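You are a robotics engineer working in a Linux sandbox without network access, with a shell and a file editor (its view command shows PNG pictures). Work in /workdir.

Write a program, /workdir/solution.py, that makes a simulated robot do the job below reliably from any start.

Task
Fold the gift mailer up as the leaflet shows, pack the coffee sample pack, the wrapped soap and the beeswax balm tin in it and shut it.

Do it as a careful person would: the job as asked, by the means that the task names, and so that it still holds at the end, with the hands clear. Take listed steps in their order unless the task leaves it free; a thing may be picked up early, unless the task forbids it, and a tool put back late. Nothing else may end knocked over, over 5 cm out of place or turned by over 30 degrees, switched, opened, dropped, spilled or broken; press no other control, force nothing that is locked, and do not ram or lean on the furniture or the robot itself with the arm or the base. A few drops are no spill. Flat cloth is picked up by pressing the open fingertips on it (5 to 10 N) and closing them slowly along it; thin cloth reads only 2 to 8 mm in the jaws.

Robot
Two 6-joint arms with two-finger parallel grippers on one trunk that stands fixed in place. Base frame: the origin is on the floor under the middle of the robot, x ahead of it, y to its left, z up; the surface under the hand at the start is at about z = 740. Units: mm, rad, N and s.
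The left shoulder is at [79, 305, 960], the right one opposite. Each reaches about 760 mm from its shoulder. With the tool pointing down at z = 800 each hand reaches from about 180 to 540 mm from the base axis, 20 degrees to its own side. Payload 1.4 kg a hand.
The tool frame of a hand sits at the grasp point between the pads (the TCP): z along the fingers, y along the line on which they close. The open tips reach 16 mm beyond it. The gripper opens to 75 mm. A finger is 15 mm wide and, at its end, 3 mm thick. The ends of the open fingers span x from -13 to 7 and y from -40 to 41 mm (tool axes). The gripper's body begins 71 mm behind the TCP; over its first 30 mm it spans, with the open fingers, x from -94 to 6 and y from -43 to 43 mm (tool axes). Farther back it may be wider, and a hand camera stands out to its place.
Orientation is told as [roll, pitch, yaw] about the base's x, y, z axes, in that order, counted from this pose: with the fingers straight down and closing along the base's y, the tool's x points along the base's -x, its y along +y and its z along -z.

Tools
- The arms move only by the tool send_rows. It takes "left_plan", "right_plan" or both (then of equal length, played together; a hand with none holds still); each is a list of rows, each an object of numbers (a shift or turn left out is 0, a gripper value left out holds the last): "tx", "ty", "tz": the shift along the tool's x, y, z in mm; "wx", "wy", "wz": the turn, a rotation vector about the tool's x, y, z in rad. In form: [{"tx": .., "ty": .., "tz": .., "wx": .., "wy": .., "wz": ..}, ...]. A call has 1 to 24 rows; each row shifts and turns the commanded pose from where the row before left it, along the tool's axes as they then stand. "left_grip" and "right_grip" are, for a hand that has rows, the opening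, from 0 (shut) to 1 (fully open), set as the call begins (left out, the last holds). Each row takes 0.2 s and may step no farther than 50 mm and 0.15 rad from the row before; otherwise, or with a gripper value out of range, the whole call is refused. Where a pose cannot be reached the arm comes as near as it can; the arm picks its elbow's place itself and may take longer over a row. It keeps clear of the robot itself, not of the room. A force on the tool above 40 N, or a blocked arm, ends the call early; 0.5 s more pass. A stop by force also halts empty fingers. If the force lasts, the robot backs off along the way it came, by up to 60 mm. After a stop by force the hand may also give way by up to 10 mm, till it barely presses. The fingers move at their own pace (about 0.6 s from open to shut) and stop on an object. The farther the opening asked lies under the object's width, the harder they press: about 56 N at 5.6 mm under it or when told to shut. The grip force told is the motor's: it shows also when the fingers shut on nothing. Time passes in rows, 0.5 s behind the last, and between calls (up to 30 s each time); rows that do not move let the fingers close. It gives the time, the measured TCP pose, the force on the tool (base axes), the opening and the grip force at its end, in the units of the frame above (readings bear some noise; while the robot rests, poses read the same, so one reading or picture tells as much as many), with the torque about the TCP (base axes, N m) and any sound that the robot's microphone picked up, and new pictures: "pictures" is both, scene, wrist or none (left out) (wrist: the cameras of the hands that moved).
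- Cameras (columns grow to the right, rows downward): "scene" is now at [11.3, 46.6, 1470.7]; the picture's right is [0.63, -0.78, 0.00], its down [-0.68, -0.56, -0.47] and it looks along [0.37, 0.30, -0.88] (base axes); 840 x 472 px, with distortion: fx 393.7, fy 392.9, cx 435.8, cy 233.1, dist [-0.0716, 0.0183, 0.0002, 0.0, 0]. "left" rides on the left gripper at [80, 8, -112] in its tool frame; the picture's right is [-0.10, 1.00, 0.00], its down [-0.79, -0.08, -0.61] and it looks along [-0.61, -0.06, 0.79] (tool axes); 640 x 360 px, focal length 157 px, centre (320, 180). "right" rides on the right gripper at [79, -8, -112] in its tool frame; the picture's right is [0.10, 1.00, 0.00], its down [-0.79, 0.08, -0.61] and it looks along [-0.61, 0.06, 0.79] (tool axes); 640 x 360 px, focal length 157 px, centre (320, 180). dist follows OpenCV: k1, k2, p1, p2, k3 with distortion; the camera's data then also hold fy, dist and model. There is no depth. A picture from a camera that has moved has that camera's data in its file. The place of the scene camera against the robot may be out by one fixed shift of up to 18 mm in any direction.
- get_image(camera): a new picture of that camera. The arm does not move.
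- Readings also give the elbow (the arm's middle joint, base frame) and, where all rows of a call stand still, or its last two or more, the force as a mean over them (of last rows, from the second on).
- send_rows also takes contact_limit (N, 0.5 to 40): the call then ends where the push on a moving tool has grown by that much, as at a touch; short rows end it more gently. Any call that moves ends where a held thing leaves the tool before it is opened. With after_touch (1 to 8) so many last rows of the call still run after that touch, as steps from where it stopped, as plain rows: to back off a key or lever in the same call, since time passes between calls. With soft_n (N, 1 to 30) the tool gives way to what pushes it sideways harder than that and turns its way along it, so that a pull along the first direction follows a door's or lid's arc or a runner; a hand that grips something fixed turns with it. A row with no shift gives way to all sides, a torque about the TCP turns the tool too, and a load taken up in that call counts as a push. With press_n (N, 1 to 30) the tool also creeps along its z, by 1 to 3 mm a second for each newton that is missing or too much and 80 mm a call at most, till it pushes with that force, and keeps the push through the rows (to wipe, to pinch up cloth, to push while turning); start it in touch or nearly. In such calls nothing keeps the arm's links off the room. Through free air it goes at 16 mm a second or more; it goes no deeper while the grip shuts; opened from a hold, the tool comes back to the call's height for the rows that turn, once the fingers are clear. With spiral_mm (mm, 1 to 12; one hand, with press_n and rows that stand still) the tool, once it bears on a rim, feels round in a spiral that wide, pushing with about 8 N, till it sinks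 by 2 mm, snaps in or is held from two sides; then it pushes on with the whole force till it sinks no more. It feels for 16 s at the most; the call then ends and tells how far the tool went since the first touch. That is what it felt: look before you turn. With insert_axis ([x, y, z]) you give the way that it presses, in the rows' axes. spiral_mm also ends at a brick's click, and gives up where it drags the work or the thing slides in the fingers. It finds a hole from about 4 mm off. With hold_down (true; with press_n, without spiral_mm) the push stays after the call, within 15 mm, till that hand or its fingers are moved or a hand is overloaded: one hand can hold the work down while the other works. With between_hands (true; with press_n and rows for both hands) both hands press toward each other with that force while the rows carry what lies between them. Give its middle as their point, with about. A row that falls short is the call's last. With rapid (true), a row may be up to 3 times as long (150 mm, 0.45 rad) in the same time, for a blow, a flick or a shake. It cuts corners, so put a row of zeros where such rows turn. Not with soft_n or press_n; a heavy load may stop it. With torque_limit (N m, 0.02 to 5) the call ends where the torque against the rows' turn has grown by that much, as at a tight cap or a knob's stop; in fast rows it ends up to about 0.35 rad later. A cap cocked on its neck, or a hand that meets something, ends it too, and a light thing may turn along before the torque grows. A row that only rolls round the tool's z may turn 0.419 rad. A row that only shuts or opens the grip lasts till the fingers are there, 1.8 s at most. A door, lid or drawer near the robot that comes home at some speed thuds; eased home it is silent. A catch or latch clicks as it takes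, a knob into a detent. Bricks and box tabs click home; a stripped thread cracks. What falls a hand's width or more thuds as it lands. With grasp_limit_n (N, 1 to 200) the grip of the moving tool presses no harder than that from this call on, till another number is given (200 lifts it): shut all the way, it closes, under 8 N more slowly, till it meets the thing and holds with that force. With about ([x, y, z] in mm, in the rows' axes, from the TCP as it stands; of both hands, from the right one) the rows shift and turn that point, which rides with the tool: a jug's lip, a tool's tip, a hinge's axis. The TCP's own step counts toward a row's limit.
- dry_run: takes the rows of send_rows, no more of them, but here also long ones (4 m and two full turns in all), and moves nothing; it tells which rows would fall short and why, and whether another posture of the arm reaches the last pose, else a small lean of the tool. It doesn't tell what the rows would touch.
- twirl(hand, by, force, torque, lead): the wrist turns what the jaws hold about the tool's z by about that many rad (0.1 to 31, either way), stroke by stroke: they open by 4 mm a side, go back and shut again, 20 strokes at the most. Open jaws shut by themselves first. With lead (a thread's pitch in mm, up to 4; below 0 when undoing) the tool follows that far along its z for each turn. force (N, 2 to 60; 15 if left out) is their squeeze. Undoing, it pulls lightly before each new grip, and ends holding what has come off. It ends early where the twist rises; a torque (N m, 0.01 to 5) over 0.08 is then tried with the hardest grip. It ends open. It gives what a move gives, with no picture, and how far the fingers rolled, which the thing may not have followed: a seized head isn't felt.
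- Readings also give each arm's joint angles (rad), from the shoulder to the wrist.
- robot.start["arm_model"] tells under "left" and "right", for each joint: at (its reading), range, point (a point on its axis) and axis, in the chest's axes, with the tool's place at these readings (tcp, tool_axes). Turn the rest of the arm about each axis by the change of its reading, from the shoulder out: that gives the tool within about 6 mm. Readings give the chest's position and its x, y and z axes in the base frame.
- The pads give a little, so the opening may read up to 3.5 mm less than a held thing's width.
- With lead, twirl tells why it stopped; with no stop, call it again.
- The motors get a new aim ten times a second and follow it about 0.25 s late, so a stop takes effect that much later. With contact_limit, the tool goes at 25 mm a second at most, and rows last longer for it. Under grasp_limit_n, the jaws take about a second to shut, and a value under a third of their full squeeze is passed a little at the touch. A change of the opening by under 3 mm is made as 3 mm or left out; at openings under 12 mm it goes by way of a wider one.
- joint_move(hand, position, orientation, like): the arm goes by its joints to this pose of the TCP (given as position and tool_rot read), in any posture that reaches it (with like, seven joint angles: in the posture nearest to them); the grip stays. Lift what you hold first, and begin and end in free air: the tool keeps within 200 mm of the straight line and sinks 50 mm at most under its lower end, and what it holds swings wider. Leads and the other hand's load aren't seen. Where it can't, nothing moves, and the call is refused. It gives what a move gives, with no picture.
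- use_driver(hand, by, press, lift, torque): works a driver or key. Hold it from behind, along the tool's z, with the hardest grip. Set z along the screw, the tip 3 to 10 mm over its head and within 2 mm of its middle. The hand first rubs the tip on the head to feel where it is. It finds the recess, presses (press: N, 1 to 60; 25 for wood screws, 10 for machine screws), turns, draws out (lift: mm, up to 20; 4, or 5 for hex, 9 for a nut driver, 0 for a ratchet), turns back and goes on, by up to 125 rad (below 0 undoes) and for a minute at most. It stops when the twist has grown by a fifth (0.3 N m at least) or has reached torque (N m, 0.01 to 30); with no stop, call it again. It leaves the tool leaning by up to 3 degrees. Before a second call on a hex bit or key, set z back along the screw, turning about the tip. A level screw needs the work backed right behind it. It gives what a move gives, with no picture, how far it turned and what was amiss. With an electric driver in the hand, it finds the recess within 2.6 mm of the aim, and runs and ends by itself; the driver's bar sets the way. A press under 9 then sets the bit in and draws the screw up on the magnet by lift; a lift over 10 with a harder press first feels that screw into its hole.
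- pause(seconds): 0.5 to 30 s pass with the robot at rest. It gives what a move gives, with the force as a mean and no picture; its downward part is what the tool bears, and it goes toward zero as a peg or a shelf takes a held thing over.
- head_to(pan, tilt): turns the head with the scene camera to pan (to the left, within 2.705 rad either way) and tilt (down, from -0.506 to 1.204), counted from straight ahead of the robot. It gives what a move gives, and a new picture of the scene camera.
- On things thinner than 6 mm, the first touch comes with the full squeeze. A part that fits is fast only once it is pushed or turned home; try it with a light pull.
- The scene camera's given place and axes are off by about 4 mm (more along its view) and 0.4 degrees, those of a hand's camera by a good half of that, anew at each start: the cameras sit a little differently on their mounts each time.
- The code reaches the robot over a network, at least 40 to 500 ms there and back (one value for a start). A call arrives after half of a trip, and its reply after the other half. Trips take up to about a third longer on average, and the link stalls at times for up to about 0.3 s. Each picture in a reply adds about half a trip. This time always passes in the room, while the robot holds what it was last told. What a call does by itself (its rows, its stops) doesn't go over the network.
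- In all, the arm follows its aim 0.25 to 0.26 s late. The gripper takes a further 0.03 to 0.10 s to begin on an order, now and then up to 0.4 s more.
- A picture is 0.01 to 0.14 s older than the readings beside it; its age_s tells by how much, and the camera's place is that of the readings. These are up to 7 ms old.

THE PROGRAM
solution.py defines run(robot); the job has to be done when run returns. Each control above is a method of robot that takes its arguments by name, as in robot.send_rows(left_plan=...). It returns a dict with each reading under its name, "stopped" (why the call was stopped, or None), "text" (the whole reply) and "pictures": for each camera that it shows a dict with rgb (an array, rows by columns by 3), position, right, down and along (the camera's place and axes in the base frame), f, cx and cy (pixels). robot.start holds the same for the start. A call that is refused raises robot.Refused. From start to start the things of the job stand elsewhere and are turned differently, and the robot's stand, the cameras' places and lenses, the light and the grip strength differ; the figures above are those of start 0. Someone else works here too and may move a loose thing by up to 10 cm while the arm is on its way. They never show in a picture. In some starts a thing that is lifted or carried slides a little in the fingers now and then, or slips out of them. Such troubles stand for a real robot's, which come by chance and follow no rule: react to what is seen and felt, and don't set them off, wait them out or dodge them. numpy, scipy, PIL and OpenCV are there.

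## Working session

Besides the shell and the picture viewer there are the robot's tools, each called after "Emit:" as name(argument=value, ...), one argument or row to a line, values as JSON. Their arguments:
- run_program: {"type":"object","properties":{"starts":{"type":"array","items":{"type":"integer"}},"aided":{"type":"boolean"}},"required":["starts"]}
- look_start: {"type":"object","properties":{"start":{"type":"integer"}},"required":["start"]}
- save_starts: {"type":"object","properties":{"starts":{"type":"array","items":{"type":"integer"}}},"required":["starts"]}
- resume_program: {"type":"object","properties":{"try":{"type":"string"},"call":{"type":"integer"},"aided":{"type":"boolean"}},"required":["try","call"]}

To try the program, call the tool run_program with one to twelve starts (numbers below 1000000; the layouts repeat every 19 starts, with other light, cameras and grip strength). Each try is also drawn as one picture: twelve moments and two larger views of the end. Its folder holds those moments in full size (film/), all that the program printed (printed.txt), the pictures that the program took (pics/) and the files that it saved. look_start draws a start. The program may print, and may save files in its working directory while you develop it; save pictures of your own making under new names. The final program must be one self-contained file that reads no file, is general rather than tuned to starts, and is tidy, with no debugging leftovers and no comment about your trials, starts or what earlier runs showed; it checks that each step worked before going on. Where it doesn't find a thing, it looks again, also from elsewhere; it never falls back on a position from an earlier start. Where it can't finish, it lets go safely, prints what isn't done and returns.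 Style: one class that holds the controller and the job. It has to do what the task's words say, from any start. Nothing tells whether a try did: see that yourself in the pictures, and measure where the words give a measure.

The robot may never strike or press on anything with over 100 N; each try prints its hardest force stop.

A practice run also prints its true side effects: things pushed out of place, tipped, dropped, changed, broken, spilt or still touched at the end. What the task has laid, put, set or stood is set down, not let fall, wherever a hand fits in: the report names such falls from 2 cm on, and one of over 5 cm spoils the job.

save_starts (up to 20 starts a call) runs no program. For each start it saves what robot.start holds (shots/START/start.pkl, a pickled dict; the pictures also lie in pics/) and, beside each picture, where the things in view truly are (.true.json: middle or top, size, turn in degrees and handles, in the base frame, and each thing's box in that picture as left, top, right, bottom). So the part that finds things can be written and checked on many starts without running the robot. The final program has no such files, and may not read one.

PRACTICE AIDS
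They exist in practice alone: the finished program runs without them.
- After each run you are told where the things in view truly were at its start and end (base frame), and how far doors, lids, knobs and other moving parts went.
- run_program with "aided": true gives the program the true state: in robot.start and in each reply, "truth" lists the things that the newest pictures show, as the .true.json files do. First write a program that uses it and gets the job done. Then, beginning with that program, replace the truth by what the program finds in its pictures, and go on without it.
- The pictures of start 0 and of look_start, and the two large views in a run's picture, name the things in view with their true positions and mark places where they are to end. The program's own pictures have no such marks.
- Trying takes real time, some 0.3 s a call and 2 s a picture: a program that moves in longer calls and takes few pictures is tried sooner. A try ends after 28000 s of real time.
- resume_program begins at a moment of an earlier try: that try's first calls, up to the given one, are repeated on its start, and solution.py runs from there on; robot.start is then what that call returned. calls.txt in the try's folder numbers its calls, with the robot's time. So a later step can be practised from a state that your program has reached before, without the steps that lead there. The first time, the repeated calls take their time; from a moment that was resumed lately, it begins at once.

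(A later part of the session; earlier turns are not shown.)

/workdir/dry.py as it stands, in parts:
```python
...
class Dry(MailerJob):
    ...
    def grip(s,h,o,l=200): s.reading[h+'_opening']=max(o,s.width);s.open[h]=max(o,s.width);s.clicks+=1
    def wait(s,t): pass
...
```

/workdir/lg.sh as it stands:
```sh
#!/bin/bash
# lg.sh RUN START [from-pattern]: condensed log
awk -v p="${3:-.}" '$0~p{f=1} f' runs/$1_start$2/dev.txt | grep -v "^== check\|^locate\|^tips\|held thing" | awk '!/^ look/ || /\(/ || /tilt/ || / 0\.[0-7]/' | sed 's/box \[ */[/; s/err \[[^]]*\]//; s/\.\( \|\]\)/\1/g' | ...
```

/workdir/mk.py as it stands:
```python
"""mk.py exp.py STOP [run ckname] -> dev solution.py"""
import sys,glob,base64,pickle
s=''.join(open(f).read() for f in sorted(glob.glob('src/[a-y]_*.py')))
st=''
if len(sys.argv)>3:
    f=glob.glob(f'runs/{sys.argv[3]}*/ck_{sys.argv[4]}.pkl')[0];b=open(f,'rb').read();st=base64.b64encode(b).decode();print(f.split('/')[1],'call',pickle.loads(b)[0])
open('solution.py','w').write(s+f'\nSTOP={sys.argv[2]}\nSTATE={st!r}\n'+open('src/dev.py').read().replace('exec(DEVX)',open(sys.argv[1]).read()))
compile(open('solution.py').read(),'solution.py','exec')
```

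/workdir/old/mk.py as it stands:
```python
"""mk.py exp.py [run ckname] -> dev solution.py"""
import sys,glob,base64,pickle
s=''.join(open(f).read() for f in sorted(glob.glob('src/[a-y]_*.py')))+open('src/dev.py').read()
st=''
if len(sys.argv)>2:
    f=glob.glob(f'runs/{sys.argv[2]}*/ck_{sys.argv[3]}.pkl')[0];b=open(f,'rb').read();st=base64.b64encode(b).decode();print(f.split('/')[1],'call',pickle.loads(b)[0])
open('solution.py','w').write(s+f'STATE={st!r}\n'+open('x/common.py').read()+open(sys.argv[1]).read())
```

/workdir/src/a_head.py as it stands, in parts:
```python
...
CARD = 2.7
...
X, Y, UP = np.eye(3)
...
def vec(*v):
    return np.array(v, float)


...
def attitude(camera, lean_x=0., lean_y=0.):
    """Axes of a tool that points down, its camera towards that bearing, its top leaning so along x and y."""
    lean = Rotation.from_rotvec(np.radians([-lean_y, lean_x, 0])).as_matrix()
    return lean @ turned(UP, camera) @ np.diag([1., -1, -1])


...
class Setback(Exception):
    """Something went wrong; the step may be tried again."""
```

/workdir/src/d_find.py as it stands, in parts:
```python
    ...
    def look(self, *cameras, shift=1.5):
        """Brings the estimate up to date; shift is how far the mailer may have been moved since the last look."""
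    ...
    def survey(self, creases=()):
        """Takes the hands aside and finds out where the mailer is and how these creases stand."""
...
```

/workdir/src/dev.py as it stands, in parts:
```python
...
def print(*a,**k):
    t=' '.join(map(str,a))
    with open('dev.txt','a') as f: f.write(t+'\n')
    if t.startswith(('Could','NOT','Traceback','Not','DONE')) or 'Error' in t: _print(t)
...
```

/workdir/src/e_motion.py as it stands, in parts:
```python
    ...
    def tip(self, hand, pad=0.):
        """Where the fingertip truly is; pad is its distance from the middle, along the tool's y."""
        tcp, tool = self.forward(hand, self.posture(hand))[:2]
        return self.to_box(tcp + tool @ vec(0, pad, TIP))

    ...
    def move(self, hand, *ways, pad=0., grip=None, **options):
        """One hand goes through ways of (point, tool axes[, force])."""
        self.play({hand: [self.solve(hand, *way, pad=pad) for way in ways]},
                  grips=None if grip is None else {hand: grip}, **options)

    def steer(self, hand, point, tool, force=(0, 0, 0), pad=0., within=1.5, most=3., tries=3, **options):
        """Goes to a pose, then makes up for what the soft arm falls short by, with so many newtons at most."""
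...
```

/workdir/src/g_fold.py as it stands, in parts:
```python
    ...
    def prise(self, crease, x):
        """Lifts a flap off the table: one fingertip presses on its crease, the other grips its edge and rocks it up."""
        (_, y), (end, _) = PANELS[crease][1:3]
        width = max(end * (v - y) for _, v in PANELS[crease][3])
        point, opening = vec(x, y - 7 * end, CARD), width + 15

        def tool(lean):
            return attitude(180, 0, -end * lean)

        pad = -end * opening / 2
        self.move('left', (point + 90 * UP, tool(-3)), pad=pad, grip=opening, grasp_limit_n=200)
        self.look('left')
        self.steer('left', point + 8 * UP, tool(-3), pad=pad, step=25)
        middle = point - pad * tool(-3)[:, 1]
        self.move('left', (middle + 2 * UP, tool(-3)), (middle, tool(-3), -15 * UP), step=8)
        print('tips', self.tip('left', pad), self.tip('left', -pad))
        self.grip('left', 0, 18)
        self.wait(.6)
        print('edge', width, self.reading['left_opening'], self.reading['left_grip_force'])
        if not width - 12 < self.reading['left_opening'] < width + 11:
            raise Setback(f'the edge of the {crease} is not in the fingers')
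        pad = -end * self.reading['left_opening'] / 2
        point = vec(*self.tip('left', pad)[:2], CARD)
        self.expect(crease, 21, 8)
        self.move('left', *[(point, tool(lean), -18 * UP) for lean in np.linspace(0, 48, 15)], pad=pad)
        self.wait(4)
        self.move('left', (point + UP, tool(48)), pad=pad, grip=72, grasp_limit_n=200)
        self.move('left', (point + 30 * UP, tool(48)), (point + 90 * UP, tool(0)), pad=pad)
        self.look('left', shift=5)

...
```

Emit:
run_program(
  starts=[1,2,4,6,16,5],
  aided=true,
)

```text
start 1: the program ran to its end; ended at 1080 s after 626 calls; force stops 1, the hardest at 40 N; side effects: none; picture: runs/095_start1/film.png
truly, at the start (base frame, mm): gift mailer middle [327.0, 201.0, 741.0], turned -146.0 degrees; coffee sample pack middle [460.0, -103.0, 756.0], turned -82.0 degrees; gift mailer inside top [329.0, 197.0, 743.0], turned -146.0 degrees; wrapped soap middle [374.0, -114.0, 756.0], turned -82.0 degrees; beeswax balm tin middle [302.0, -124.0, 756.0], turned -82.0 degrees; gift mailer front wall middle [285.0, 263.0, 741.0], turned to 0.0 degrees (shut 90.0, open 0.0); gift mailer back wall middle [369.0, 138.0, 741.0], turned to -0.0 degrees (shut 90.0, open 0.0); gift mailer left outer wall middle [423.0, 264.0, 741.0], turned to -0.0 degrees (shut 90.0, open 0.0); gift mailer left front ear middle [374.0, 321.0, 741.0], turned to -0.0 degrees (shut 90.0, open 0.0); gift mailer left back ear middle [456.0, 198.0, 741.0], turned to 0.0 degrees (shut 90.0, open 0.0); gift mailer right outer wall middle [231.0, 137.0, 741.0], turned to -0.0 degrees (shut 90.0, open 0.0); gift mailer left wall top middle [448.0, 281.0, 741.0], turned to -0.0 degrees (shut 90.0,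 open 0.0); gift mailer right front ear middle [198.0, 204.0, 741.0], turned to -0.0 degrees (shut 90.0, open 0.0); gift mailer right back ear middle [280.0, 80.0, 741.0], turned to 0.0 degrees (shut 90.0, open 0.0); gift mailer lid middle [410.0, 76.0, 741.0], turned to -0.0 degrees (shut 90.0, open 0.0); gift mailer right wall top middle [206.0, 120.0, 741.0], turned to -0.0 degrees (shut 90.0, open 0.0)
truly, at the end (base frame, mm): gift mailer right wall top middle [413.0, 14.0, 795.0], turned to 85.1 degrees (shut 90.0, open 0.0); gift mailer right lid wing middle [413.0, 21.0, 773.0], turned to 88.8 degrees (shut 90.0, open 0.0); gift mailer right outer wall middle [414.0, 10.0, 768.0], turned to 89.5 degrees (shut 90.0, open 0.0); gift mailer right inner wall middle [413.0, 17.0, 769.0], turned to 94.1 degrees (shut 90.0, open 0.0); goods board middle [386.0, -113.0, 744.0], turned -82.0 degrees; gift mailer lid middle [405.0, 98.0, 792.0], turned to 91.4 degrees (shut 90.0, open 0.0); gift mailer front wall middle [355.0, 93.0, 768.0], turned to 89.2 degrees (shut 90.0, open 0.0); gift mailer back wall middle [453.0, 103.0, 768.0], turned to 91.2 degrees (shut 90.0, open 0.0); gift mailer left wall top middle [396.0, 183.0, 795.0], turned to 84.0 degrees (shut 90.0, open 0.0); gift mailer left inner wall middle [396.0, 179.0, 770.0], turned to 95.2 degrees (shut 90.0, open 0.0); gift mailer left outer wall middle [395.0, 186.0, 768.0], turned to 89.5 degrees (shut 90.0, open 0.0); yellow t-shirt middle [537.0, -335.0, 773.0], its own corners (two of the hem, then the upper outer ends) [[540.0, -401.0, 741.0], [542.0, -345.0, 741.0], [635.0, -307.0, 741.0], [459.0, -393.0, 746.0]], the middle of its top edge [543.0, -253.0, 742.0], 20% lying open; checked napkin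 middle [527.0, 721.0, 765.0], its own corners [[496.0, 724.0, 741.0], [556.0, 648.0, 745.0], [602.0, 724.0, 779.0], [438.0, 753.0, 742.0]], 20% lying open; mailer leaflet middle [725.0, 254.0, 873.0], turned -72.0 degrees
truly, parts that move: gift mailer front wall turns from 90 (shut) to 0 (open) degrees: 0 at the start, 0 to 138.4 on the way, 89.2 at the end; gift mailer back wall turns from 90 (shut) to 0 (open) degrees: -0 at the start, -0 to 137.9 on the way, 91.2 at the end; gift mailer left outer wall turns from 90 (shut) to 0 (open) degrees: -0 at the start, -0 to 90.5 on the way, 89.5 at the end; gift mailer left front ear turns from 90 (shut) to 0 (open) degrees: -0 at the start, -5.1 to 153.4 on the way, 89.4 at the end; gift mailer left back ear turns from 90 (shut) to 0 (open) degrees: 0 at the start, -4.7 to 140.7 on the way, 89.4 at the end; gift mailer right outer wall turns from 90 (shut) to 0 (open) degrees: -0 at the start, -0 to 90.5 on the way, 89.5 at the end; gift mailer left wall top turns from 90 (shut) to 0 (open) degrees: -0 at the start, -0.1 to 92 on the way, 84 at the end; gift mailer right front ear turns from 90 (shut) to 0 (open) degrees: -0 at the start, -5.1 to 143.1 on the way, 89.4 at the end
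DONE 626 1079.2 {'prise up the front wall': 2, 'shut the lid': 2}

start 2: the program ran to its end; ended at 946 s after 496 calls; force stops 0; side effects: none; picture: runs/095_start2/film.png
truly, at the start (base frame, mm): gift mailer middle [369.0, 198.0, 741.0], turned -104.0 degrees; coffee sample pack middle [403.0, -112.0, 756.0], turned -2.0 degrees; gift mailer inside top [373.0, 197.0, 743.0], turned -104.0 degrees; wrapped soap middle [400.0, -199.0, 756.0], turned -2.0 degrees; beeswax balm tin middle [398.0, -272.0, 756.0], turned -2.0 degrees; gift mailer right outer wall middle [342.0, 86.0, 741.0], turned to -0.0 degrees (shut 90.0, open 0.0); gift mailer right front ear middle [272.0, 113.0, 741.0], turned to -0.0 degrees (shut 90.0, open 0.0); gift mailer right wall top middle [335.0, 58.0, 741.0], turned to -0.0 degrees (shut 90.0, open 0.0); gift mailer right inner wall middle [328.0, 29.0, 741.0], turned to 0.0 degrees (shut 90.0, open 0.0); goods board middle [400.0, -187.0, 744.0], turned -2.0 degrees; gift mailer right back ear middle [416.0, 77.0, 741.0], turned to 0.0 degrees (shut 90.0, open 0.0); gift mailer front wall middle [296.0, 216.0, 741.0], turned to 0.0 degrees (shut 90.0, open 0.0); gift mailer back wall middle [443.0, 180.0, 741.0], turned to -0.0 degrees (shut 90.0, open 0.0); gift mailer right lid wing middle [492.0, 69.0, 741.0], turned to 0.0 degrees (shut 90.0, open 0.0); gift mailer lid middle [515.0, 162.0, 741.0], turned to -0.0 degrees (shut 90.0, open 0.0); gift mailer left front ear middle [323.0, 319.0, 741.0], turned to -0.0 degrees (shut 90.0, open 0.0)
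truly, at the end (base frame, mm): gift mailer middle [421.0, 197.0, 741.0], turned -81.0 degrees; coffee sample pack middle [403.0, -112.0, 756.0], turned -2.0 degrees; gift mailer inside top [425.0, 198.0, 743.0], turned -81.0 degrees; wrapped soap middle [400.0, -199.0, 756.0], turned -2.0 degrees; beeswax balm tin middle [398.0, -272.0, 756.0], turned -2.0 degrees; gift mailer left lid wing middle [455.0, 300.0, 842.0], turned to -0.5 degrees (shut 90.0, open 0.0); gift mailer left wall top middle [408.0, 282.0, 795.0], turned to 82.9 degrees (shut 90.0, open 0.0); gift mailer right inner wall middle [444.0, 45.0, 780.0], turned to 1.0 degrees (shut 90.0, open 0.0); gift mailer tuck flap middle [458.0, 203.0, 910.0], turned to 25.3 degrees (shut 90.0, open 0.0); gift mailer right lid wing middle [480.0, 109.0, 842.0], turned to 10.2 degrees (shut 90.0, open 0.0); goods board middle [400.0, -187.0, 744.0], turned -2.0 degrees; gift mailer left outer wall middle [408.0, 285.0, 768.0], turned to 89.5 degrees (shut 90.0, open 0.0); gift mailer left inner wall middle [409.0, 278.0, 770.0], turned to 96.3 degrees (shut 90.0, open 0.0); gift mailer right wall top middle [442.0, 57.0, 754.0], turned to 55.0 degrees (shut 90.0, open 0.0); gift mailer lid middle [469.0, 205.0, 842.0], turned to 1.5 degrees (shut 90.0, open 0.0); gift mailer right front ear middle [405.0, 104.0, 767.0], turned to 74.4 degrees (shut 90.0, open 0.0)
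truly, parts that move: gift mailer right outer wall turns from 90 (shut) to 0 (open) degrees: -0 at the start, -0 to 63.8 on the way, 1 at the end; gift mailer right front ear turns from 90 (shut) to 0 (open) degrees: -0 at the start, -6.4 to 137.6 on the way, 74.4 at the end; gift mailer right wall top turns from 90 (shut) to 0 (open) degrees: -0 at the start, -0 to 108 on the way, 55 at the end; gift mailer right inner wall turns from 90 (shut) to 0 (open) degrees: 0 at the start, 0 to 14.5 on the way, 1 at the end; gift mailer right back ear turns from 90 (shut) to 0 (open) degrees: 0 at the start, -4.8 to 134 on the way, 79.1 at the end; gift mailer front wall turns from 90 (shut) to 0 (open) degrees: 0 at the start, 0 to 139.2 on the way, 88.8 at the end; gift mailer back wall turns from 90 (shut) to 0 (open) degrees: -0 at the start, -0.1 to 138 on the way, 89.5 at the end; gift mailer right lid wing turns from 90 (shut) to 0 (open) degrees: 0 at the start, -1.7 to 74.1 on the way, 10.2 at the end
NOT DONE five tries to fold in the right ears have failed

start 4: the program ran to its end; ended at 444 s after 237 calls; force stops 0; side effects: parcel box front is still touched; parcel box lid is still touched; parcel box right dust is still touched; picture: runs/095_start4/film.png
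truly, at the start (base frame, mm): gift mailer middle [348.0, 231.0, 741.0], turned -36.0 degrees; coffee sample pack middle [321.0, -233.0, 756.0], turned -178.0 degrees; gift mailer inside top [351.0, 234.0, 743.0], turned -36.0 degrees; wrapped soap middle [318.0, -146.0, 756.0], turned -178.0 degrees; beeswax balm tin middle [316.0, -73.0, 756.0], turned -178.0 degrees; goods board middle [319.0, -158.0, 744.0], turned -178.0 degrees; gift mailer front wall middle [304.0, 170.0, 741.0], turned to 0.0 degrees (shut 90.0, open 0.0); gift mailer right front ear middle [390.0, 108.0, 741.0], turned to -0.0 degrees (shut 90.0, open 0.0); gift mailer right outer wall middle [441.0, 163.0, 741.0], turned to -0.0 degrees (shut 90.0, open 0.0); gift mailer right wall top middle [465.0, 145.0, 741.0], turned to -0.0 degrees (shut 90.0, open 0.0); gift mailer right inner wall middle [489.0, 128.0, 741.0], turned to 0.0 degrees (shut 90.0, open 0.0); gift mailer back wall middle [393.0, 292.0, 741.0], turned to -0.0 degrees (shut 90.0, open 0.0); gift mailer right back ear middle [478.0, 228.0, 741.0], turned to 0.0 degrees (shut 90.0, open 0.0); gift mailer left front ear middle [219.0, 234.0, 741.0], turned to -0.0 degrees (shut 90.0, open 0.0); gift mailer left outer wall middle [256.0, 299.0, 741.0], turned to -0.0 degrees (shut 90.0, open 0.0); gift mailer left back ear middle [307.0, 353.0, 741.0], turned to 0.0 degrees (shut 90.0, open 0.0)
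truly, at the end (base frame, mm): gift mailer middle [395.0, 202.0, 741.0], turned -86.0 degrees; coffee sample pack middle [321.0, -233.0, 756.0], turned -178.0 degrees; gift mailer inside top [399.0, 202.0, 743.0], turned -86.0 degrees; wrapped soap middle [318.0, -146.0, 756.0], turned -178.0 degrees; beeswax balm tin middle [316.0, -73.0, 756.0], turned -178.0 degrees; gift mailer right lid wing middle [446.0, 109.0, 842.0], turned to 0.1 degrees (shut 90.0, open 0.0); gift mailer front wall middle [342.0, 199.0, 767.0], turned to 81.8 degrees (shut 90.0, open 0.0); gift mailer left front ear middle [358.0, 284.0, 769.0], turned to 91.1 degrees (shut 90.0, open 0.0); gift mailer right back ear middle [427.0, 115.0, 766.0], turned to 79.2 degrees (shut 90.0, open 0.0); gift mailer lid middle [440.0, 205.0, 842.0], turned to -0.9 degrees (shut 90.0, open 0.0); gift mailer right front ear middle [369.0, 113.0, 769.0], turned to 83.5 degrees (shut 90.0, open 0.0); gift mailer back wall middle [443.0, 205.0, 768.0], turned to 92.8 degrees (shut 90.0, open 0.0); gift mailer tuck flap middle [430.0, 204.0, 910.0], turned to 19.7 degrees (shut 90.0, open 0.0); gift mailer right outer wall middle [402.0, 87.0, 741.0], turned to -0.0 degrees (shut 90.0, open 0.0); gift mailer left back ear middle [416.0, 291.0, 765.0], turned to 82.9 degrees (shut 90.0, open 0.0); gift mailer left outer wall middle [388.0, 317.0, 742.0], turned to 0.2 degrees (shut 90.0, open 0.0)
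truly, parts that move: gift mailer front wall turns from 90 (shut) to 0 (open) degrees: 0 at the start, 0 to 143.2 on the way, 81.8 at the end; gift mailer right front ear turns from 90 (shut) to 0 (open) degrees: -0 at the start, -14.1 to 143.5 on the way, 83.5 at the end; gift mailer right outer wall turns from 90 (shut) to 0 (open) degrees: -0 at the start, -0 to 1 on the way, -0 at the end; gift mailer right wall top turns from 90 (shut) to 0 (open) degrees: -0 at the start, -0 to 0.8 on the way, 0.7 at the end; gift mailer right inner wall turns from 90 (shut) to 0 (open) degrees: 0 at the start, 0 to 0 on the way, 0 at the end; gift mailer back wall turns from 90 (shut) to 0 (open) degrees: -0 at the start, -0 to 137 on the way, 92.8 at the end; gift mailer right back ear turns from 90 (shut) to 0 (open) degrees: 0 at the start, -3.4 to 135.1 on the way, 79.2 at the end; gift mailer left front ear turns from 90 (shut) to 0 (open) degrees: -0 at the start, -14.1 to 155 on the way, 91.1 at the end
Could not roll the left side wall this time: an arm was stopped.
Could not roll the left side wall this time: an arm was stopped.
NOT DONE an arm was stopped

start 6: the program ran to its end; ended at 269 s after 152 calls; force stops 2, the hardest at 40 N; side effects: none; picture: runs/095_start6/film.png
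truly, at the start (base frame, mm): gift mailer middle [431.0, 188.0, 741.0], turned -157.0 degrees; coffee sample pack middle [626.0, -140.0, 756.0], turned -88.0 degrees; gift mailer inside top [433.0, 184.0, 743.0], turned -157.0 degrees; wrapped soap middle [539.0, -143.0, 756.0], turned -88.0 degrees; beeswax balm tin middle [466.0, -146.0, 756.0], turned -88.0 degrees; gift mailer right wall top middle [298.0, 130.0, 741.0], turned to -0.0 degrees (shut 90.0, open 0.0); gift mailer right outer wall middle [326.0, 142.0, 741.0], turned to -0.0 degrees (shut 90.0, open 0.0); gift mailer right inner wall middle [272.0, 119.0, 741.0], turned to -0.0 degrees (shut 90.0, open 0.0); gift mailer right front ear middle [304.0, 214.0, 741.0], turned to -0.0 degrees (shut 90.0, open 0.0); gift mailer right back ear middle [363.0, 78.0, 741.0], turned to 0.0 degrees (shut 90.0, open 0.0); gift mailer front wall middle [401.0, 257.0, 741.0], turned to 0.0 degrees (shut 90.0, open 0.0); gift mailer back wall middle [461.0, 119.0, 741.0], turned to -0.0 degrees (shut 90.0, open 0.0); gift mailer right lid wing middle [403.0, 12.0, 741.0], turned to 0.0 degrees (shut 90.0, open 0.0); gift mailer lid middle [491.0, 51.0, 741.0], turned to -0.0 degrees (shut 90.0, open 0.0); gift mailer left front ear middle [499.0, 298.0, 741.0], turned to -0.0 degrees (shut 90.0, open 0.0); gift mailer left outer wall middle [537.0, 234.0, 741.0], turned to -0.0 degrees (shut 90.0, open 0.0)
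truly, at the end (base frame, mm): gift mailer middle [367.0, 189.0, 742.0], turned 7.0 degrees; coffee sample pack middle [626.0, -140.0, 756.0], turned -88.0 degrees; gift mailer inside top [366.0, 193.0, 743.0], turned 7.0 degrees; wrapped soap middle [539.0, -143.0, 756.0], turned -88.0 degrees; beeswax balm tin middle [466.0, -146.0, 756.0], turned -88.0 degrees; gift mailer tuck flap middle [339.0, 407.0, 742.0], turned to 0.0 degrees (shut 90.0, open 0.0); gift mailer lid middle [348.0, 337.0, 742.0], turned to -0.0 degrees (shut 90.0, open 0.0); gift mailer right lid wing middle [443.0, 350.0, 742.0], turned to 0.1 degrees (shut 90.0, open 0.0); gift mailer front wall middle [376.0, 117.0, 752.0], turned to 24.5 degrees (shut 90.0, open 0.0); gift mailer left lid wing middle [253.0, 326.0, 742.0], turned to 0.3 degrees (shut 90.0, open 0.0); gift mailer left front ear middle [270.0, 105.0, 752.0], turned to 0.1 degrees (shut 90.0, open 0.0); gift mailer back wall middle [357.0, 264.0, 742.0], turned to -0.0 degrees (shut 90.0, open 0.0); gift mailer right back ear middle [463.0, 276.0, 742.0], turned to 0.1 degrees (shut 90.0, open 0.0); goods board middle [551.0, -143.0, 744.0], turned -88.0 degrees; gift mailer right front ear middle [481.0, 131.0, 752.0], turned to 0.0 degrees (shut 90.0, open 0.0); gift mailer left back ear middle [252.0, 249.0, 742.0], turned to 0.0 degrees (shut 90.0, open 0.0)
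truly, parts that move: gift mailer right wall top turns from 90 (shut) to 0 (open) degrees: -0 at the start, -0 to -0 on the way, -0 at the end; gift mailer right outer wall turns from 90 (shut) to 0 (open) degrees: -0 at the start, -0 to 0.1 on the way, 0 at the end; gift mailer right inner wall turns from 90 (shut) to 0 (open) degrees: -0 at the start, -0 to 0.1 on the way, 0.1 at the end; gift mailer right front ear turns from 90 (shut) to 0 (open) degrees: -0 at the start, -0 to -0 on the way, 0 at the end; gift mailer right back ear turns from 90 (shut) to 0 (open) degrees: 0 at the start, 0 to 0.1 on the way, 0.1 at the end; gift mailer front wall turns from 90 (shut) to 0 (open) degrees: 0 at the start, 0 to 49 on the way, 24.5 at the end; gift mailer back wall turns from 90 (shut) to 0 (open) degrees: -0 at the start, -0.1 to -0 on the way, -0 at the end; gift mailer right lid wing turns from 90 (shut) to 0 (open) degrees: 0 at the start, 0 to 0.1 on the way, 0.1 at the end
Could not prise up the tuck flap this time: the edge of the tuck flap is not in the fingers.
NOT DONE five tries to prise up the tuck flap have failed

start 16: the program ran to its end; ended at 1257 s after 640 calls; force stops 1, the hardest at 40 N; side effects: none; picture: runs/095_start16/film.png
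truly, at the start (base frame, mm): gift mailer middle [337.0, 110.0, 741.0], turned 139.0 degrees; coffee sample pack middle [479.0, -204.0, 756.0], turned -86.0 degrees; gift mailer inside top [334.0, 106.0, 743.0], turned 139.0 degrees; wrapped soap middle [392.0, -211.0, 756.0], turned -86.0 degrees; beeswax balm tin middle [319.0, -217.0, 756.0], turned -86.0 degrees; gift mailer back wall middle [288.0, 52.0, 741.0], turned to -0.0 degrees (shut 90.0, open 0.0); goods board middle [404.0, -210.0, 744.0], turned -86.0 degrees; gift mailer left back ear middle [369.0, -16.0, 741.0], turned to 0.0 degrees (shut 90.0, open 0.0); gift mailer front wall middle [386.0, 167.0, 741.0], turned to 0.0 degrees (shut 90.0, open 0.0); gift mailer left outer wall middle [424.0, 35.0, 741.0], turned to -0.0 degrees (shut 90.0, open 0.0); gift mailer lid middle [240.0, -4.0, 741.0], turned to -0.0 degrees (shut 90.0, open 0.0); gift mailer right back ear middle [208.0, 122.0, 741.0], turned to 0.0 degrees (shut 90.0, open 0.0); gift mailer right outer wall middle [250.0, 184.0, 741.0], turned to -0.0 degrees (shut 90.0, open 0.0); gift mailer left wall top middle [447.0, 15.0, 741.0], turned to -0.0 degrees (shut 90.0, open 0.0); gift mailer left lid wing middle [312.0, -67.0, 741.0], turned to 0.0 degrees (shut 90.0, open 0.0); gift mailer left front ear middle [466.0, 97.0, 741.0], turned to -0.0 degrees (shut 90.0, open 0.0)
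truly, at the end (base frame, mm): gift mailer inside top [398.0, 111.0, 743.0], turned -82.0 degrees; gift mailer right wall top middle [406.0, 26.0, 795.0], turned to 83.1 degrees (shut 90.0, open 0.0); gift mailer right lid wing middle [406.0, 34.0, 773.0], turned to 88.9 degrees (shut 90.0, open 0.0); gift mailer right outer wall middle [406.0, 23.0, 768.0], turned to 89.5 degrees (shut 90.0, open 0.0); gift mailer right inner wall middle [405.0, 30.0, 770.0], turned to 96.0 degrees (shut 90.0, open 0.0); gift mailer lid middle [394.0, 110.0, 792.0], turned to 91.4 degrees (shut 90.0, open 0.0); gift mailer front wall middle [345.0, 103.0, 768.0], turned to 89.2 degrees (shut 90.0, open 0.0); gift mailer tuck flap middle [348.0, 104.0, 767.0], turned to 88.1 degrees (shut 90.0, open 0.0); goods board middle [404.0, -210.0, 744.0], turned -86.0 degrees; gift mailer back wall middle [442.0, 117.0, 768.0], turned to 91.2 degrees (shut 90.0, open 0.0); gift mailer left wall top middle [382.0, 195.0, 795.0], turned to 82.1 degrees (shut 90.0, open 0.0); gift mailer left outer wall middle [381.0, 198.0, 768.0], turned to 89.5 degrees (shut 90.0, open 0.0); gift mailer left inner wall middle [382.0, 191.0, 770.0], turned to 97.1 degrees (shut 90.0, open 0.0); checked napkin middle [477.0, 671.0, 765.0], its own corners [[446.0, 674.0, 741.0], [506.0, 598.0, 745.0], [552.0, 674.0, 779.0], [388.0, 703.0, 742.0]], 20% lying open; mailer leaflet middle [725.0, 33.0, 873.0], turned -96.0 degrees; yellow t-shirt middle [487.0, -385.0, 773.0], its own corners (two of the hem, then the upper outer ends) [[490.0, -451.0, 741.0], [492.0, -395.0, 741.0], [585.0, -357.0, 741.0], [409.0, -443.0, 746.0]], the middle of its top edge [493.0, -303.0, 742.0], 20% lying open
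truly, parts that move: gift mailer back wall turns from 90 (shut) to 0 (open) degrees: -0 at the start, -0 to 139.8 on the way, 91.2 at the end; gift mailer left back ear turns from 90 (shut) to 0 (open) degrees: 0 at the start, -0.8 to 152.8 on the way, 89.4 at the end; gift mailer front wall turns from 90 (shut) to 0 (open) degrees: 0 at the start, 0 to 142.2 on the way, 89.2 at the end; gift mailer left outer wall turns from 90 (shut) to 0 (open) degrees: -0 at the start, -0 to 90.5 on the way, 89.5 at the end; gift mailer lid turns from 90 (shut) to 0 (open) degrees: -0 at the start, -5.7 to 91.5 on the way, 91.4 at the end; gift mailer right back ear turns from 90 (shut) to 0 (open) degrees: 0 at the start, -7.5 to 139.7 on the way, 89.4 at the end; gift mailer right outer wall turns from 90 (shut) to 0 (open) degrees: -0 at the start, -0 to 90.5 on the way, 89.5 at the end; gift mailer left wall top turns from 90 (shut) to 0 (open) degrees: -0 at the start, -0.1 to 98.1 on the way, 82.1 at the end
DONE 640 1255.0 {'fold in the left ears': 2}

start 5: the program ran to its end; ended at 1065 s after 612 calls; force stops 0; side effects: none; picture: runs/095_start5/film.png
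truly, at the start (base frame, mm): gift mailer middle [506.0, 123.0, 741.0], turned -73.0 degrees; coffee sample pack middle [518.0, -233.0, 756.0], turned -87.0 degrees; gift mailer inside top [509.0, 124.0, 743.0], turned -73.0 degrees; wrapped soap middle [431.0, -237.0, 756.0], turned -87.0 degrees; beeswax balm tin middle [358.0, -241.0, 756.0], turned -87.0 degrees; goods board middle [443.0, -237.0, 744.0], turned -87.0 degrees; gift mailer front wall middle [433.0, 101.0, 741.0], turned to 0.0 degrees (shut 90.0, open 0.0); gift mailer left front ear middle [404.0, 203.0, 741.0], turned to -0.0 degrees (shut 90.0, open 0.0); gift mailer right front ear middle [465.0, 0.0, 741.0], turned to -0.0 degrees (shut 90.0, open 0.0); gift mailer left outer wall middle [473.0, 233.0, 741.0], turned to -0.0 degrees (shut 90.0, open 0.0); gift mailer right outer wall middle [538.0, 13.0, 741.0], turned to -0.0 degrees (shut 90.0, open 0.0); gift mailer right inner wall middle [555.0, -44.0, 741.0], turned to 0.0 degrees (shut 90.0, open 0.0); gift mailer left wall top middle [464.0, 262.0, 741.0], turned to -0.0 degrees (shut 90.0, open 0.0); gift mailer right wall top middle [547.0, -16.0, 741.0], turned to -0.0 degrees (shut 90.0, open 0.0); gift mailer left inner wall middle [456.0, 289.0, 741.0], turned to -0.0 degrees (shut 90.0, open 0.0); gift mailer back wall middle [578.0, 145.0, 741.0], turned to -0.0 degrees (shut 90.0, open 0.0)
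truly, at the end (base frame, mm): gift mailer inside top [391.0, 110.0, 743.0], turned -82.0 degrees; gift mailer right wall top middle [399.0, 25.0, 795.0], turned to 83.3 degrees (shut 90.0, open 0.0); gift mailer right lid wing middle [399.0, 32.0, 773.0], turned to 88.8 degrees (shut 90.0, open 0.0); gift mailer right outer wall middle [399.0, 21.0, 768.0], turned to 89.5 degrees (shut 90.0, open 0.0); gift mailer right inner wall middle [398.0, 28.0, 770.0], turned to 95.8 degrees (shut 90.0, open 0.0); gift mailer lid middle [388.0, 109.0, 792.0], turned to 91.5 degrees (shut 90.0, open 0.0); gift mailer front wall middle [338.0, 102.0, 768.0], turned to 89.2 degrees (shut 90.0, open 0.0); gift mailer tuck flap middle [341.0, 103.0, 767.0], turned to 88.0 degrees (shut 90.0, open 0.0); goods board middle [443.0, -237.0, 744.0], turned -87.0 degrees; gift mailer left wall top middle [376.0, 193.0, 795.0], turned to 81.3 degrees (shut 90.0, open 0.0); gift mailer left outer wall middle [376.0, 197.0, 768.0], turned to 89.5 degrees (shut 90.0, open 0.0); gift mailer left inner wall middle [377.0, 190.0, 770.0], turned to 97.8 degrees (shut 90.0, open 0.0); checked napkin middle [627.0, 621.0, 765.0], its own corners [[596.0, 624.0, 741.0], [656.0, 548.0, 745.0], [702.0, 624.0, 779.0], [538.0, 653.0, 742.0]], 20% lying open
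truly, parts that move: gift mailer front wall turns from 90 (shut) to 0 (open) degrees: 0 at the start, 0 to 139 on the way, 89.2 at the end; gift mailer left front ear turns from 90 (shut) to 0 (open) degrees: -0 at the start, -6.1 to 154.9 on the way, 89.4 at the end; gift mailer right front ear turns from 90 (shut) to 0 (open) degrees: -0 at the start, -6.1 to 141.7 on the way, 89.4 at the end; gift mailer left outer wall turns from 90 (shut) to 0 (open) degrees: -0 at the start, -0 to 90.5 on the way, 89.5 at the end; gift mailer right outer wall turns from 90 (shut) to 0 (open) degrees: -0 at the start, -0 to 90.5 on the way, 89.5 at the end; gift mailer right inner wall turns from 90 (shut) to 0 (open) degrees: 0 at the start, 0 to 106.7 on the way, 95.8 at the end; gift mailer left wall top turns from 90 (shut) to 0 (open) degrees: -0 at the start, -0 to 95.1 on the way, 81.3 at the end; gift mailer right wall top turns from 90 (shut) to 0 (open) degrees: -0 at the start, -0 to 98.9 on the way, 83.3 at the end
DONE 612 1063.9 {'prise up the tuck flap': 2, 'shut the lid': 2}
```

```bash
cd /workdir; echo == 6; ./lg.sh 095 6 "prise up the tuck" | head -32; grep tips runs/095_start6/dev.txt; echo == 5;  ./lg.sh 095 5 "prise up the tuck" | head -10; echo == 1; ./lg.sh 095 1 "prise up the front" | head -16; for s in 1 2 4 5 16; do grep -h "tips\|edge" runs/095_start$s/dev.txt | tr -s ' '| paste - -; done
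```

```text
== 6
-- prise up the tuck flap
 look 71 l 0.98 [371 178 5] 
edge 46.89999999999998 37.2 15.6
 look 82 l 0.98 [370 182 5] tf=0(11)
 survey 86 0.99 [370 182 5] fw=24 
-- prise up the tuck flap
 look 88 l 0.99 [370 182 5] 
edge 46.89999999999998 34.3 16.1
Could not prise up the tuck flap this time: the edge of the tuck flap is not in the fingers.
 survey 101 0.99 [371 174 7] fw=24 
-- prise up the tuck flap
 look 103 l 0.99 [371 174 7] 
edge 46.89999999999998 37.2 15.4
 look 114 l 0.99 [370 180 7] tf=0(10)
 survey 118 0.98 [369 180 7] fw=24 tf=0(4) 
-- prise up the tuck flap
 look 120 l 1.00 [370 180 7] tf=0(3)
edge 46.89999999999998 36.6 14.4
 look 131 l 0.99 [368 184 7] tf=0(11)
 survey 135 0.98 [368 184 7] fw=24 tf=0(3) 
-- prise up the tuck flap
 look 137 l 1.00 [368 184 7] 
edge 46.89999999999998 38.6 15.2
 look 148 l 0.98 [367 189 7] tf=0(11)
 survey 152 0.99 [367 189 7] fw=24 
-- prise up the tuck flap
NOT DONE five tries to prise up the tuck flap have failed
tips [-37.1 -39.    2.6] [ -37.3 -106.6   -1.5]
tips [-30.2 190.7  -0.2] [-30.3 252.5  -2.7]
tips [-28.4 191.4   0.6] [-28.9 253.3  -2.4]
tips [-28.6 191.1   1.3] [-28.8 252.9  -1.6]
tips [-27.  192.1   0.8] [-27.3 254.   -1.9]
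tips [-27.6 192.1   0.4] [-28.1 254.   -2.1]
== 5
-- prise up the tuck flap
edge 46.89999999999998 47.4 15.0
 look 59 l 1.00 [366 185 5] tf=3(13)
 survey 63 0.98 [366 185 5] fw=25 tf=3 
-- prise up the tuck flap
edge 46.89999999999998 47.4 14.8
 survey 79 0.97 [366 187 5] fw=25 tf=25 
-- raise the walls
 look 107 l 0.95 [366 187 5] lfe=-2(-8) rfe=-2(-6)
 survey 131 0.97 [362 204 5] fw=83 bw=79 tf=25 
== 1
-- prise up the front wall
 survey 14 0.99 [329 206 -90] 
!! 20 ['stopped in row 18 (left hand): the force on the tool passed its limit at 40 N (the readings are from after the']
 survey 24 1.00 [361 188 -40] 
 survey 33 0.99 [363 168 0] 
 look 36 l r 0.99 [363 168 -0] 
 survey 42 0.98 [371 168 6] 
 look 44 l 0.99 [371 168 7] 
edge 52.7 41.8 11.0
 look 55 l 0.99 [372 168 7] fw=0(10)
 survey 59 0.98 [372 168 6] 
-- prise up the front wall
 look 61 l 0.99 [372 168 7] 
edge 52.7 46.4 12.4
 look 71 l 0.99 [372 167 6] 
 survey 75 0.98 [372 167 6] fw=24 
tips [-32.2 -40. -0.3] [ -32.4 -107.6 -4.3]	edge 52.7 41.8 11.0
tips [-32.6 -40.1 -0.2] [ -32.5 -107.7 -4. ]	edge 52.7 46.4 12.4
tips [-22. 190.1 0.5] [-22.4 252. -2.9]	edge 46.89999999999998 45.0 14.6
tips [-30.3 -41.3 1.5] [ -30.1 -108.9 -2.2]	edge 52.7 47.1 14.4
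tips [-29.4 -40.4 2.6] [ -29.4 -108. -1.1]	edge 52.7 49.5 14.6
tips [-18.7 190.5 2.1] [-18.9 252.4 -1. ]	edge 46.89999999999998 45.0 14.9
tips [-29.8 -43.7 6.6] [ -30.1 -111.3 3.7]	edge 52.7 55.5 14.6
tips [-29.3 -42.6 6.7] [ -29.8 -110.2 3.7]	edge 52.7 52.5 15.7
tips [-19.7 189.3 4.5] [-19.8 251.1 1.8]	edge 46.89999999999998 53.5 14.7
tips [-29.9 -42.5 3.3] [ -29.9 -110.2 0.2]	edge 52.7 49.8 15.7
tips [-18. 189.5 3.2] [-18. 251.4 -0.2]	edge 46.89999999999998 47.4 15.0
tips [-19.5 191.7 3.6] [-19.7 253.5 0.6]	edge 46.89999999999998 47.4 14.8
tips [-24.7 -44.1 3.4] [ -24.8 -111.7 0.7]	edge 52.7 49.8 14.5
tips [-13.7 188.5 3.6] [-13.8 250.3 0.2]	edge 46.89999999999998 50.5 15.2
```

```bash
cd /workdir; python - <<'E'
p='src/g_fold.py';s=open(p).read()
old=s[s.index("        point, opening = vec(x, y - 7 * end, CARD), width + 15"):s.index("        pad = -end * self.reading['left_opening'] / 2")]
new='''        edge, outward, pad = vec(x, y + end * width, 0), end * Y, end * (width + 8) / 2

        def tool(lean):
            return attitude(180, 0, -end * lean)

        self.move('left', (edge + 8 * outward + 90 * UP, tool(-8)), pad=pad, grip=width + 8, grasp_limit_n=200)
        self.look('left')
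        self.steer('left', edge + 8 * outward + 8 * UP, tool(-8), pad=pad, step=25)
        self.move('left', (edge + 8 * outward, tool(-8)), (edge + 8 * outward, tool(-8), -6 * UP), pad=pad, step=8)
        edge[2] = self.tip('left', pad)[2]
        self.steer('left', edge - 2 * outward, tool(-8), -2 * outward - 4 * UP, pad=pad, step=6, within=2.5, most=2, tries=2)
        print('slid', self.tip('left', pad), self.tip('left', -pad))
        point = self.tip('left', pad) - 1.5 * pad * tool(-3)[:, 1]
        self.move('left', (point, tool(-3), -5 * UP), (point, tool(-3), -15 * UP), pad=-pad / 2, step=8)
        print('tips', self.tip('left', pad), self.tip('left', -pad))
        self.grip('left', width - 6, 18)
        self.wait(.6)
        print('edge', width, self.reading['left_opening'], self.reading['left_grip_force'])
        if self.reading['left_grip_force'] < 5:
            raise Setback(f'the edge of the {crease} is not in the fingers')
'''
s=s.replace(old,new);open(p,'w').write(s)
E
cat > y/x1.py <<'E'
def main(j):
    j.peek=True
    try:
        j.prise('tuck flap',-20);j.peek=False;j.survey(['tuck flap'])
    except Setback as e: print('NOT DONE',e)
E
cat y/base.py y/x1.py > y/x.py; python mk.py y/x.py 3 095_start6 1;  ./lg.sh 095 2 "fold in the right ears" | head -60
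```

```text
095_start6 call 69
-- fold in the right ears
 survey 153 0.99 [425 208 -83] tf=25 
ear [-0.1 1.2 -1.7] [ 60.1 -30.1 20.2]
 look 168 r 0.98 [425 208 -83] fw=77(81)
ear [ 0.2 -0.7 -0.3] [59.8 31.1 20.4]
 survey 183 0.99 [425 208 -83] tf=25 
-- fold in the right ears
 look 185 l 0.99 [425 208 -83] 
 look 190 r 0.96 [425 208 -83] 
ear [ 0.3 -1 -0.8] [59.7 32.2 21.7]
 survey 204 0.97 [437 221 -71] tf=25 rfe=76(80) 
-- fold in the right ears
 look 207 l 0.97 [437 221 -71] rfe=76(80) rlw=36(-0)
 survey 218 0.97 [421 202 -83] tf=25 rfe=76(79) rlw=36(-0) 
 look 220 l 0.96 [421 202 -83] rlw=36(-0)
 look 225 r 0.88 [421 202 -83] rlw=36(-0)
ear [-12.8 -4.7 4.7] [72.8 34 14.5]
 survey 238 0.96 [421 202 -83] tf=25 rfe=76 rlw=36(-0) 
-- fold in the right ears
 look 240 l 0.96 [421 202 -83] rlw=36(-0)
ear [ 0.1 1.6 -1.4] [ 59.9 -32.6 22 ]
 look 254 r 0.88 [421 202 -83] rlw=36(-0)
ear [-3.1 -1.3 -0.6] [63.1 33.4 22.3]
 survey 267 0.97 [421 202 -83] tf=25 rfe=81 rlw=36(-0) 
-- fold in the left ears
 look 269 r 0.98 [422 202 -83] rlw=36(-0)
 look 273 l 0.99 [422 202 -83] rlw=36(-0)
ear [-0.9 1.7 -0.1] [-59.1 -32.3 20.4]
ear [ 1.2 0.3 -1.8] [-61.1 34.6 25.5]
 survey 294 0.96 [421 202 -83] tf=25 lfe=90 lbe=83(87) rfe=81 rlw=36(-0) 
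-- roll the left side wall
 look 296 r 0.93 [422 202 -83] rlw=36(-0)
 look 307 l 0.99 [419 204 -82] 
square [-29.7 -48.7 42.1]
 look 314 l 0.98 [422 206 -84] 
 look 320 l 0.98 [424 208 -84] lwt=6(-0) liw=5(-0)
!! 334 ['heard: click']
lock [-86.6 -3 4 ] 9.6 2.0
 survey 345 0.99 [423 209 -84] tf=25(22) low=90 lwt=83 liw=96 rfe=80 rlw=10(0) 
-- roll the right side wall
 look 347 l 0.97 [423 209 -84] rlw=10(0)
 look 355 r 0.99 [425 209 -84] rlw=10(0)
 look 363 r 0.96 [428 207 -84] row=10(14) rwt=6(0) riw=5(0)
lock [124.8 -6.4 -1.2] 7.8 0.1
 survey 388 0.96 [429 208 -83] tf=25(21) low=90 lwt=83 liw=96 rfe=81 rlw=19(0) rwt=60(35) riw=2(32) 
-- fold in the right ears
 look 390 l 0.96 [430 208 -83] tilt 3 tf=26(21) rbe=81(77) rlw=19(0)
 look 394 r 0.99 [432 210 -85] rwt=60(36) riw=2(30)
ear [-3.4 9.7 -1 ] [ 63.4 -36.2 16.4]
 look 405 r 0.79 [446 223 -68] lbe=89(59) rfe=81(87) rwt=64(36) riw=2(29)
ear [-18.1 -37.2 -28.7] [78.1 64.1 44.5]
 survey 420 0.97 [439 222 -77] tf=25(22) low=90 lwt=83 liw=96 rfe=81 rlw=19(0) rwt=62(37) riw=2(29) 
-- roll the right side wall
 look 423 l 0.92 [439 222 -77] rbe=79(83) rlw=19(0)
 survey 433 0.98 [420 202 -83] tf=25(22) low=90 lwt=83 liw=96 rfe=81 rlw=19(0) rwt=62(37) riw=2(29) 
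 look 435 l 0.98 [421 202 -82] rlw=19(0) riw=2(29)
 look 443 r 0.91 [422 203 -82] rwt=62(38) riw=2(28)
 look 450 r 0.96 [424 201 -82] rwt=62(39) riw=2(26)
lock [92.6 -0.6 1.7] 10.2 0.6
lock [92.7 -1.4 1.5] 8.4 1.0
```

Emit:
resume_program(
  try="095_start6",
  call=69,
  aided=true,
)

```text
start 6: the program ran to its end; ended at 159 s after 31 calls; force stops 2, the hardest at 40 N; side effects: none; picture: runs/096_start6/film.png
truly, at the start (base frame, mm): gift mailer middle [431.0, 188.0, 741.0], turned -157.0 degrees; coffee sample pack middle [626.0, -140.0, 756.0], turned -88.0 degrees; gift mailer inside top [433.0, 184.0, 743.0], turned -157.0 degrees; wrapped soap middle [539.0, -143.0, 756.0], turned -88.0 degrees; beeswax balm tin middle [466.0, -146.0, 756.0], turned -88.0 degrees; gift mailer right wall top middle [298.0, 130.0, 741.0], turned to -0.0 degrees (shut 90.0, open 0.0); gift mailer right outer wall middle [326.0, 142.0, 741.0], turned to -0.0 degrees (shut 90.0, open 0.0); gift mailer right inner wall middle [272.0, 119.0, 741.0], turned to -0.0 degrees (shut 90.0, open 0.0); gift mailer right front ear middle [304.0, 214.0, 741.0], turned to -0.0 degrees (shut 90.0, open 0.0); gift mailer right back ear middle [363.0, 78.0, 741.0], turned to 0.0 degrees (shut 90.0, open 0.0); gift mailer front wall middle [401.0, 257.0, 741.0], turned to 0.0 degrees (shut 90.0, open 0.0); gift mailer back wall middle [461.0, 119.0, 741.0], turned to -0.0 degrees (shut 90.0, open 0.0); gift mailer right lid wing middle [403.0, 12.0, 741.0], turned to 0.0 degrees (shut 90.0, open 0.0); gift mailer lid middle [491.0, 51.0, 741.0], turned to -0.0 degrees (shut 90.0, open 0.0); gift mailer left front ear middle [499.0, 298.0, 741.0], turned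 to -0.0 degrees (shut 90.0, open 0.0); gift mailer left outer wall middle [537.0, 234.0, 741.0], turned to -0.0 degrees (shut 90.0, open 0.0)
truly, at the end (base frame, mm): gift mailer middle [371.0, 175.0, 742.0], turned 5.0 degrees; coffee sample pack middle [626.0, -140.0, 756.0], turned -88.0 degrees; gift mailer inside top [371.0, 179.0, 743.0], turned 5.0 degrees; wrapped soap middle [539.0, -143.0, 756.0], turned -88.0 degrees; beeswax balm tin middle [466.0, -146.0, 756.0], turned -88.0 degrees; gift mailer tuck flap middle [351.0, 391.0, 751.0], turned to 25.1 degrees (shut 90.0, open 0.0); gift mailer lid middle [357.0, 324.0, 742.0], turned to -0.2 degrees (shut 90.0, open 0.0); gift mailer front wall middle [378.0, 102.0, 752.0], turned to 24.5 degrees (shut 90.0, open 0.0); gift mailer right lid wing middle [453.0, 333.0, 742.0], turned to 0.1 degrees (shut 90.0, open 0.0); gift mailer left front ear middle [272.0, 93.0, 752.0], turned to 0.1 degrees (shut 90.0, open 0.0); gift mailer left lid wing middle [261.0, 315.0, 742.0], turned to 0.2 degrees (shut 90.0, open 0.0); gift mailer right front ear middle [483.0, 113.0, 752.0], turned to 0.0 degrees (shut 90.0, open 0.0); gift mailer back wall middle [364.0, 250.0, 742.0], turned to -0.0 degrees (shut 90.0, open 0.0); goods board middle [551.0, -143.0, 744.0], turned -88.0 degrees; gift mailer right back ear middle [470.0, 258.0, 742.0], turned to 0.1 degrees (shut 90.0, open 0.0); gift mailer left back ear middle [259.0, 238.0, 742.0], turned to 0.0 degrees (shut 90.0, open 0.0)
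truly, parts that move: gift mailer right wall top turns from 90 (shut) to 0 (open) degrees: -0 at the start, -0 to -0 on the way, -0 at the end; gift mailer right outer wall turns from 90 (shut) to 0 (open) degrees: -0 at the start, -0 to 0.1 on the way, 0.1 at the end; gift mailer right inner wall turns from 90 (shut) to 0 (open) degrees: -0 at the start, -0 to 0.1 on the way, 0.1 at the end; gift mailer right front ear turns from 90 (shut) to 0 (open) degrees: -0 at the start, -0 to -0 on the way, 0 at the end; gift mailer right back ear turns from 90 (shut) to 0 (open) degrees: 0 at the start, 0 to 0.1 on the way, 0.1 at the end; gift mailer front wall turns from 90 (shut) to 0 (open) degrees: 0 at the start, 0 to 49 on the way, 24.5 at the end; gift mailer back wall turns from 90 (shut) to 0 (open) degrees: -0 at the start, -0.1 to -0 on the way, -0 at the end; gift mailer right lid wing turns from 90 (shut) to 0 (open) degrees: 0 at the start, 0 to 0.1 on the way, 0.1 at the end
```

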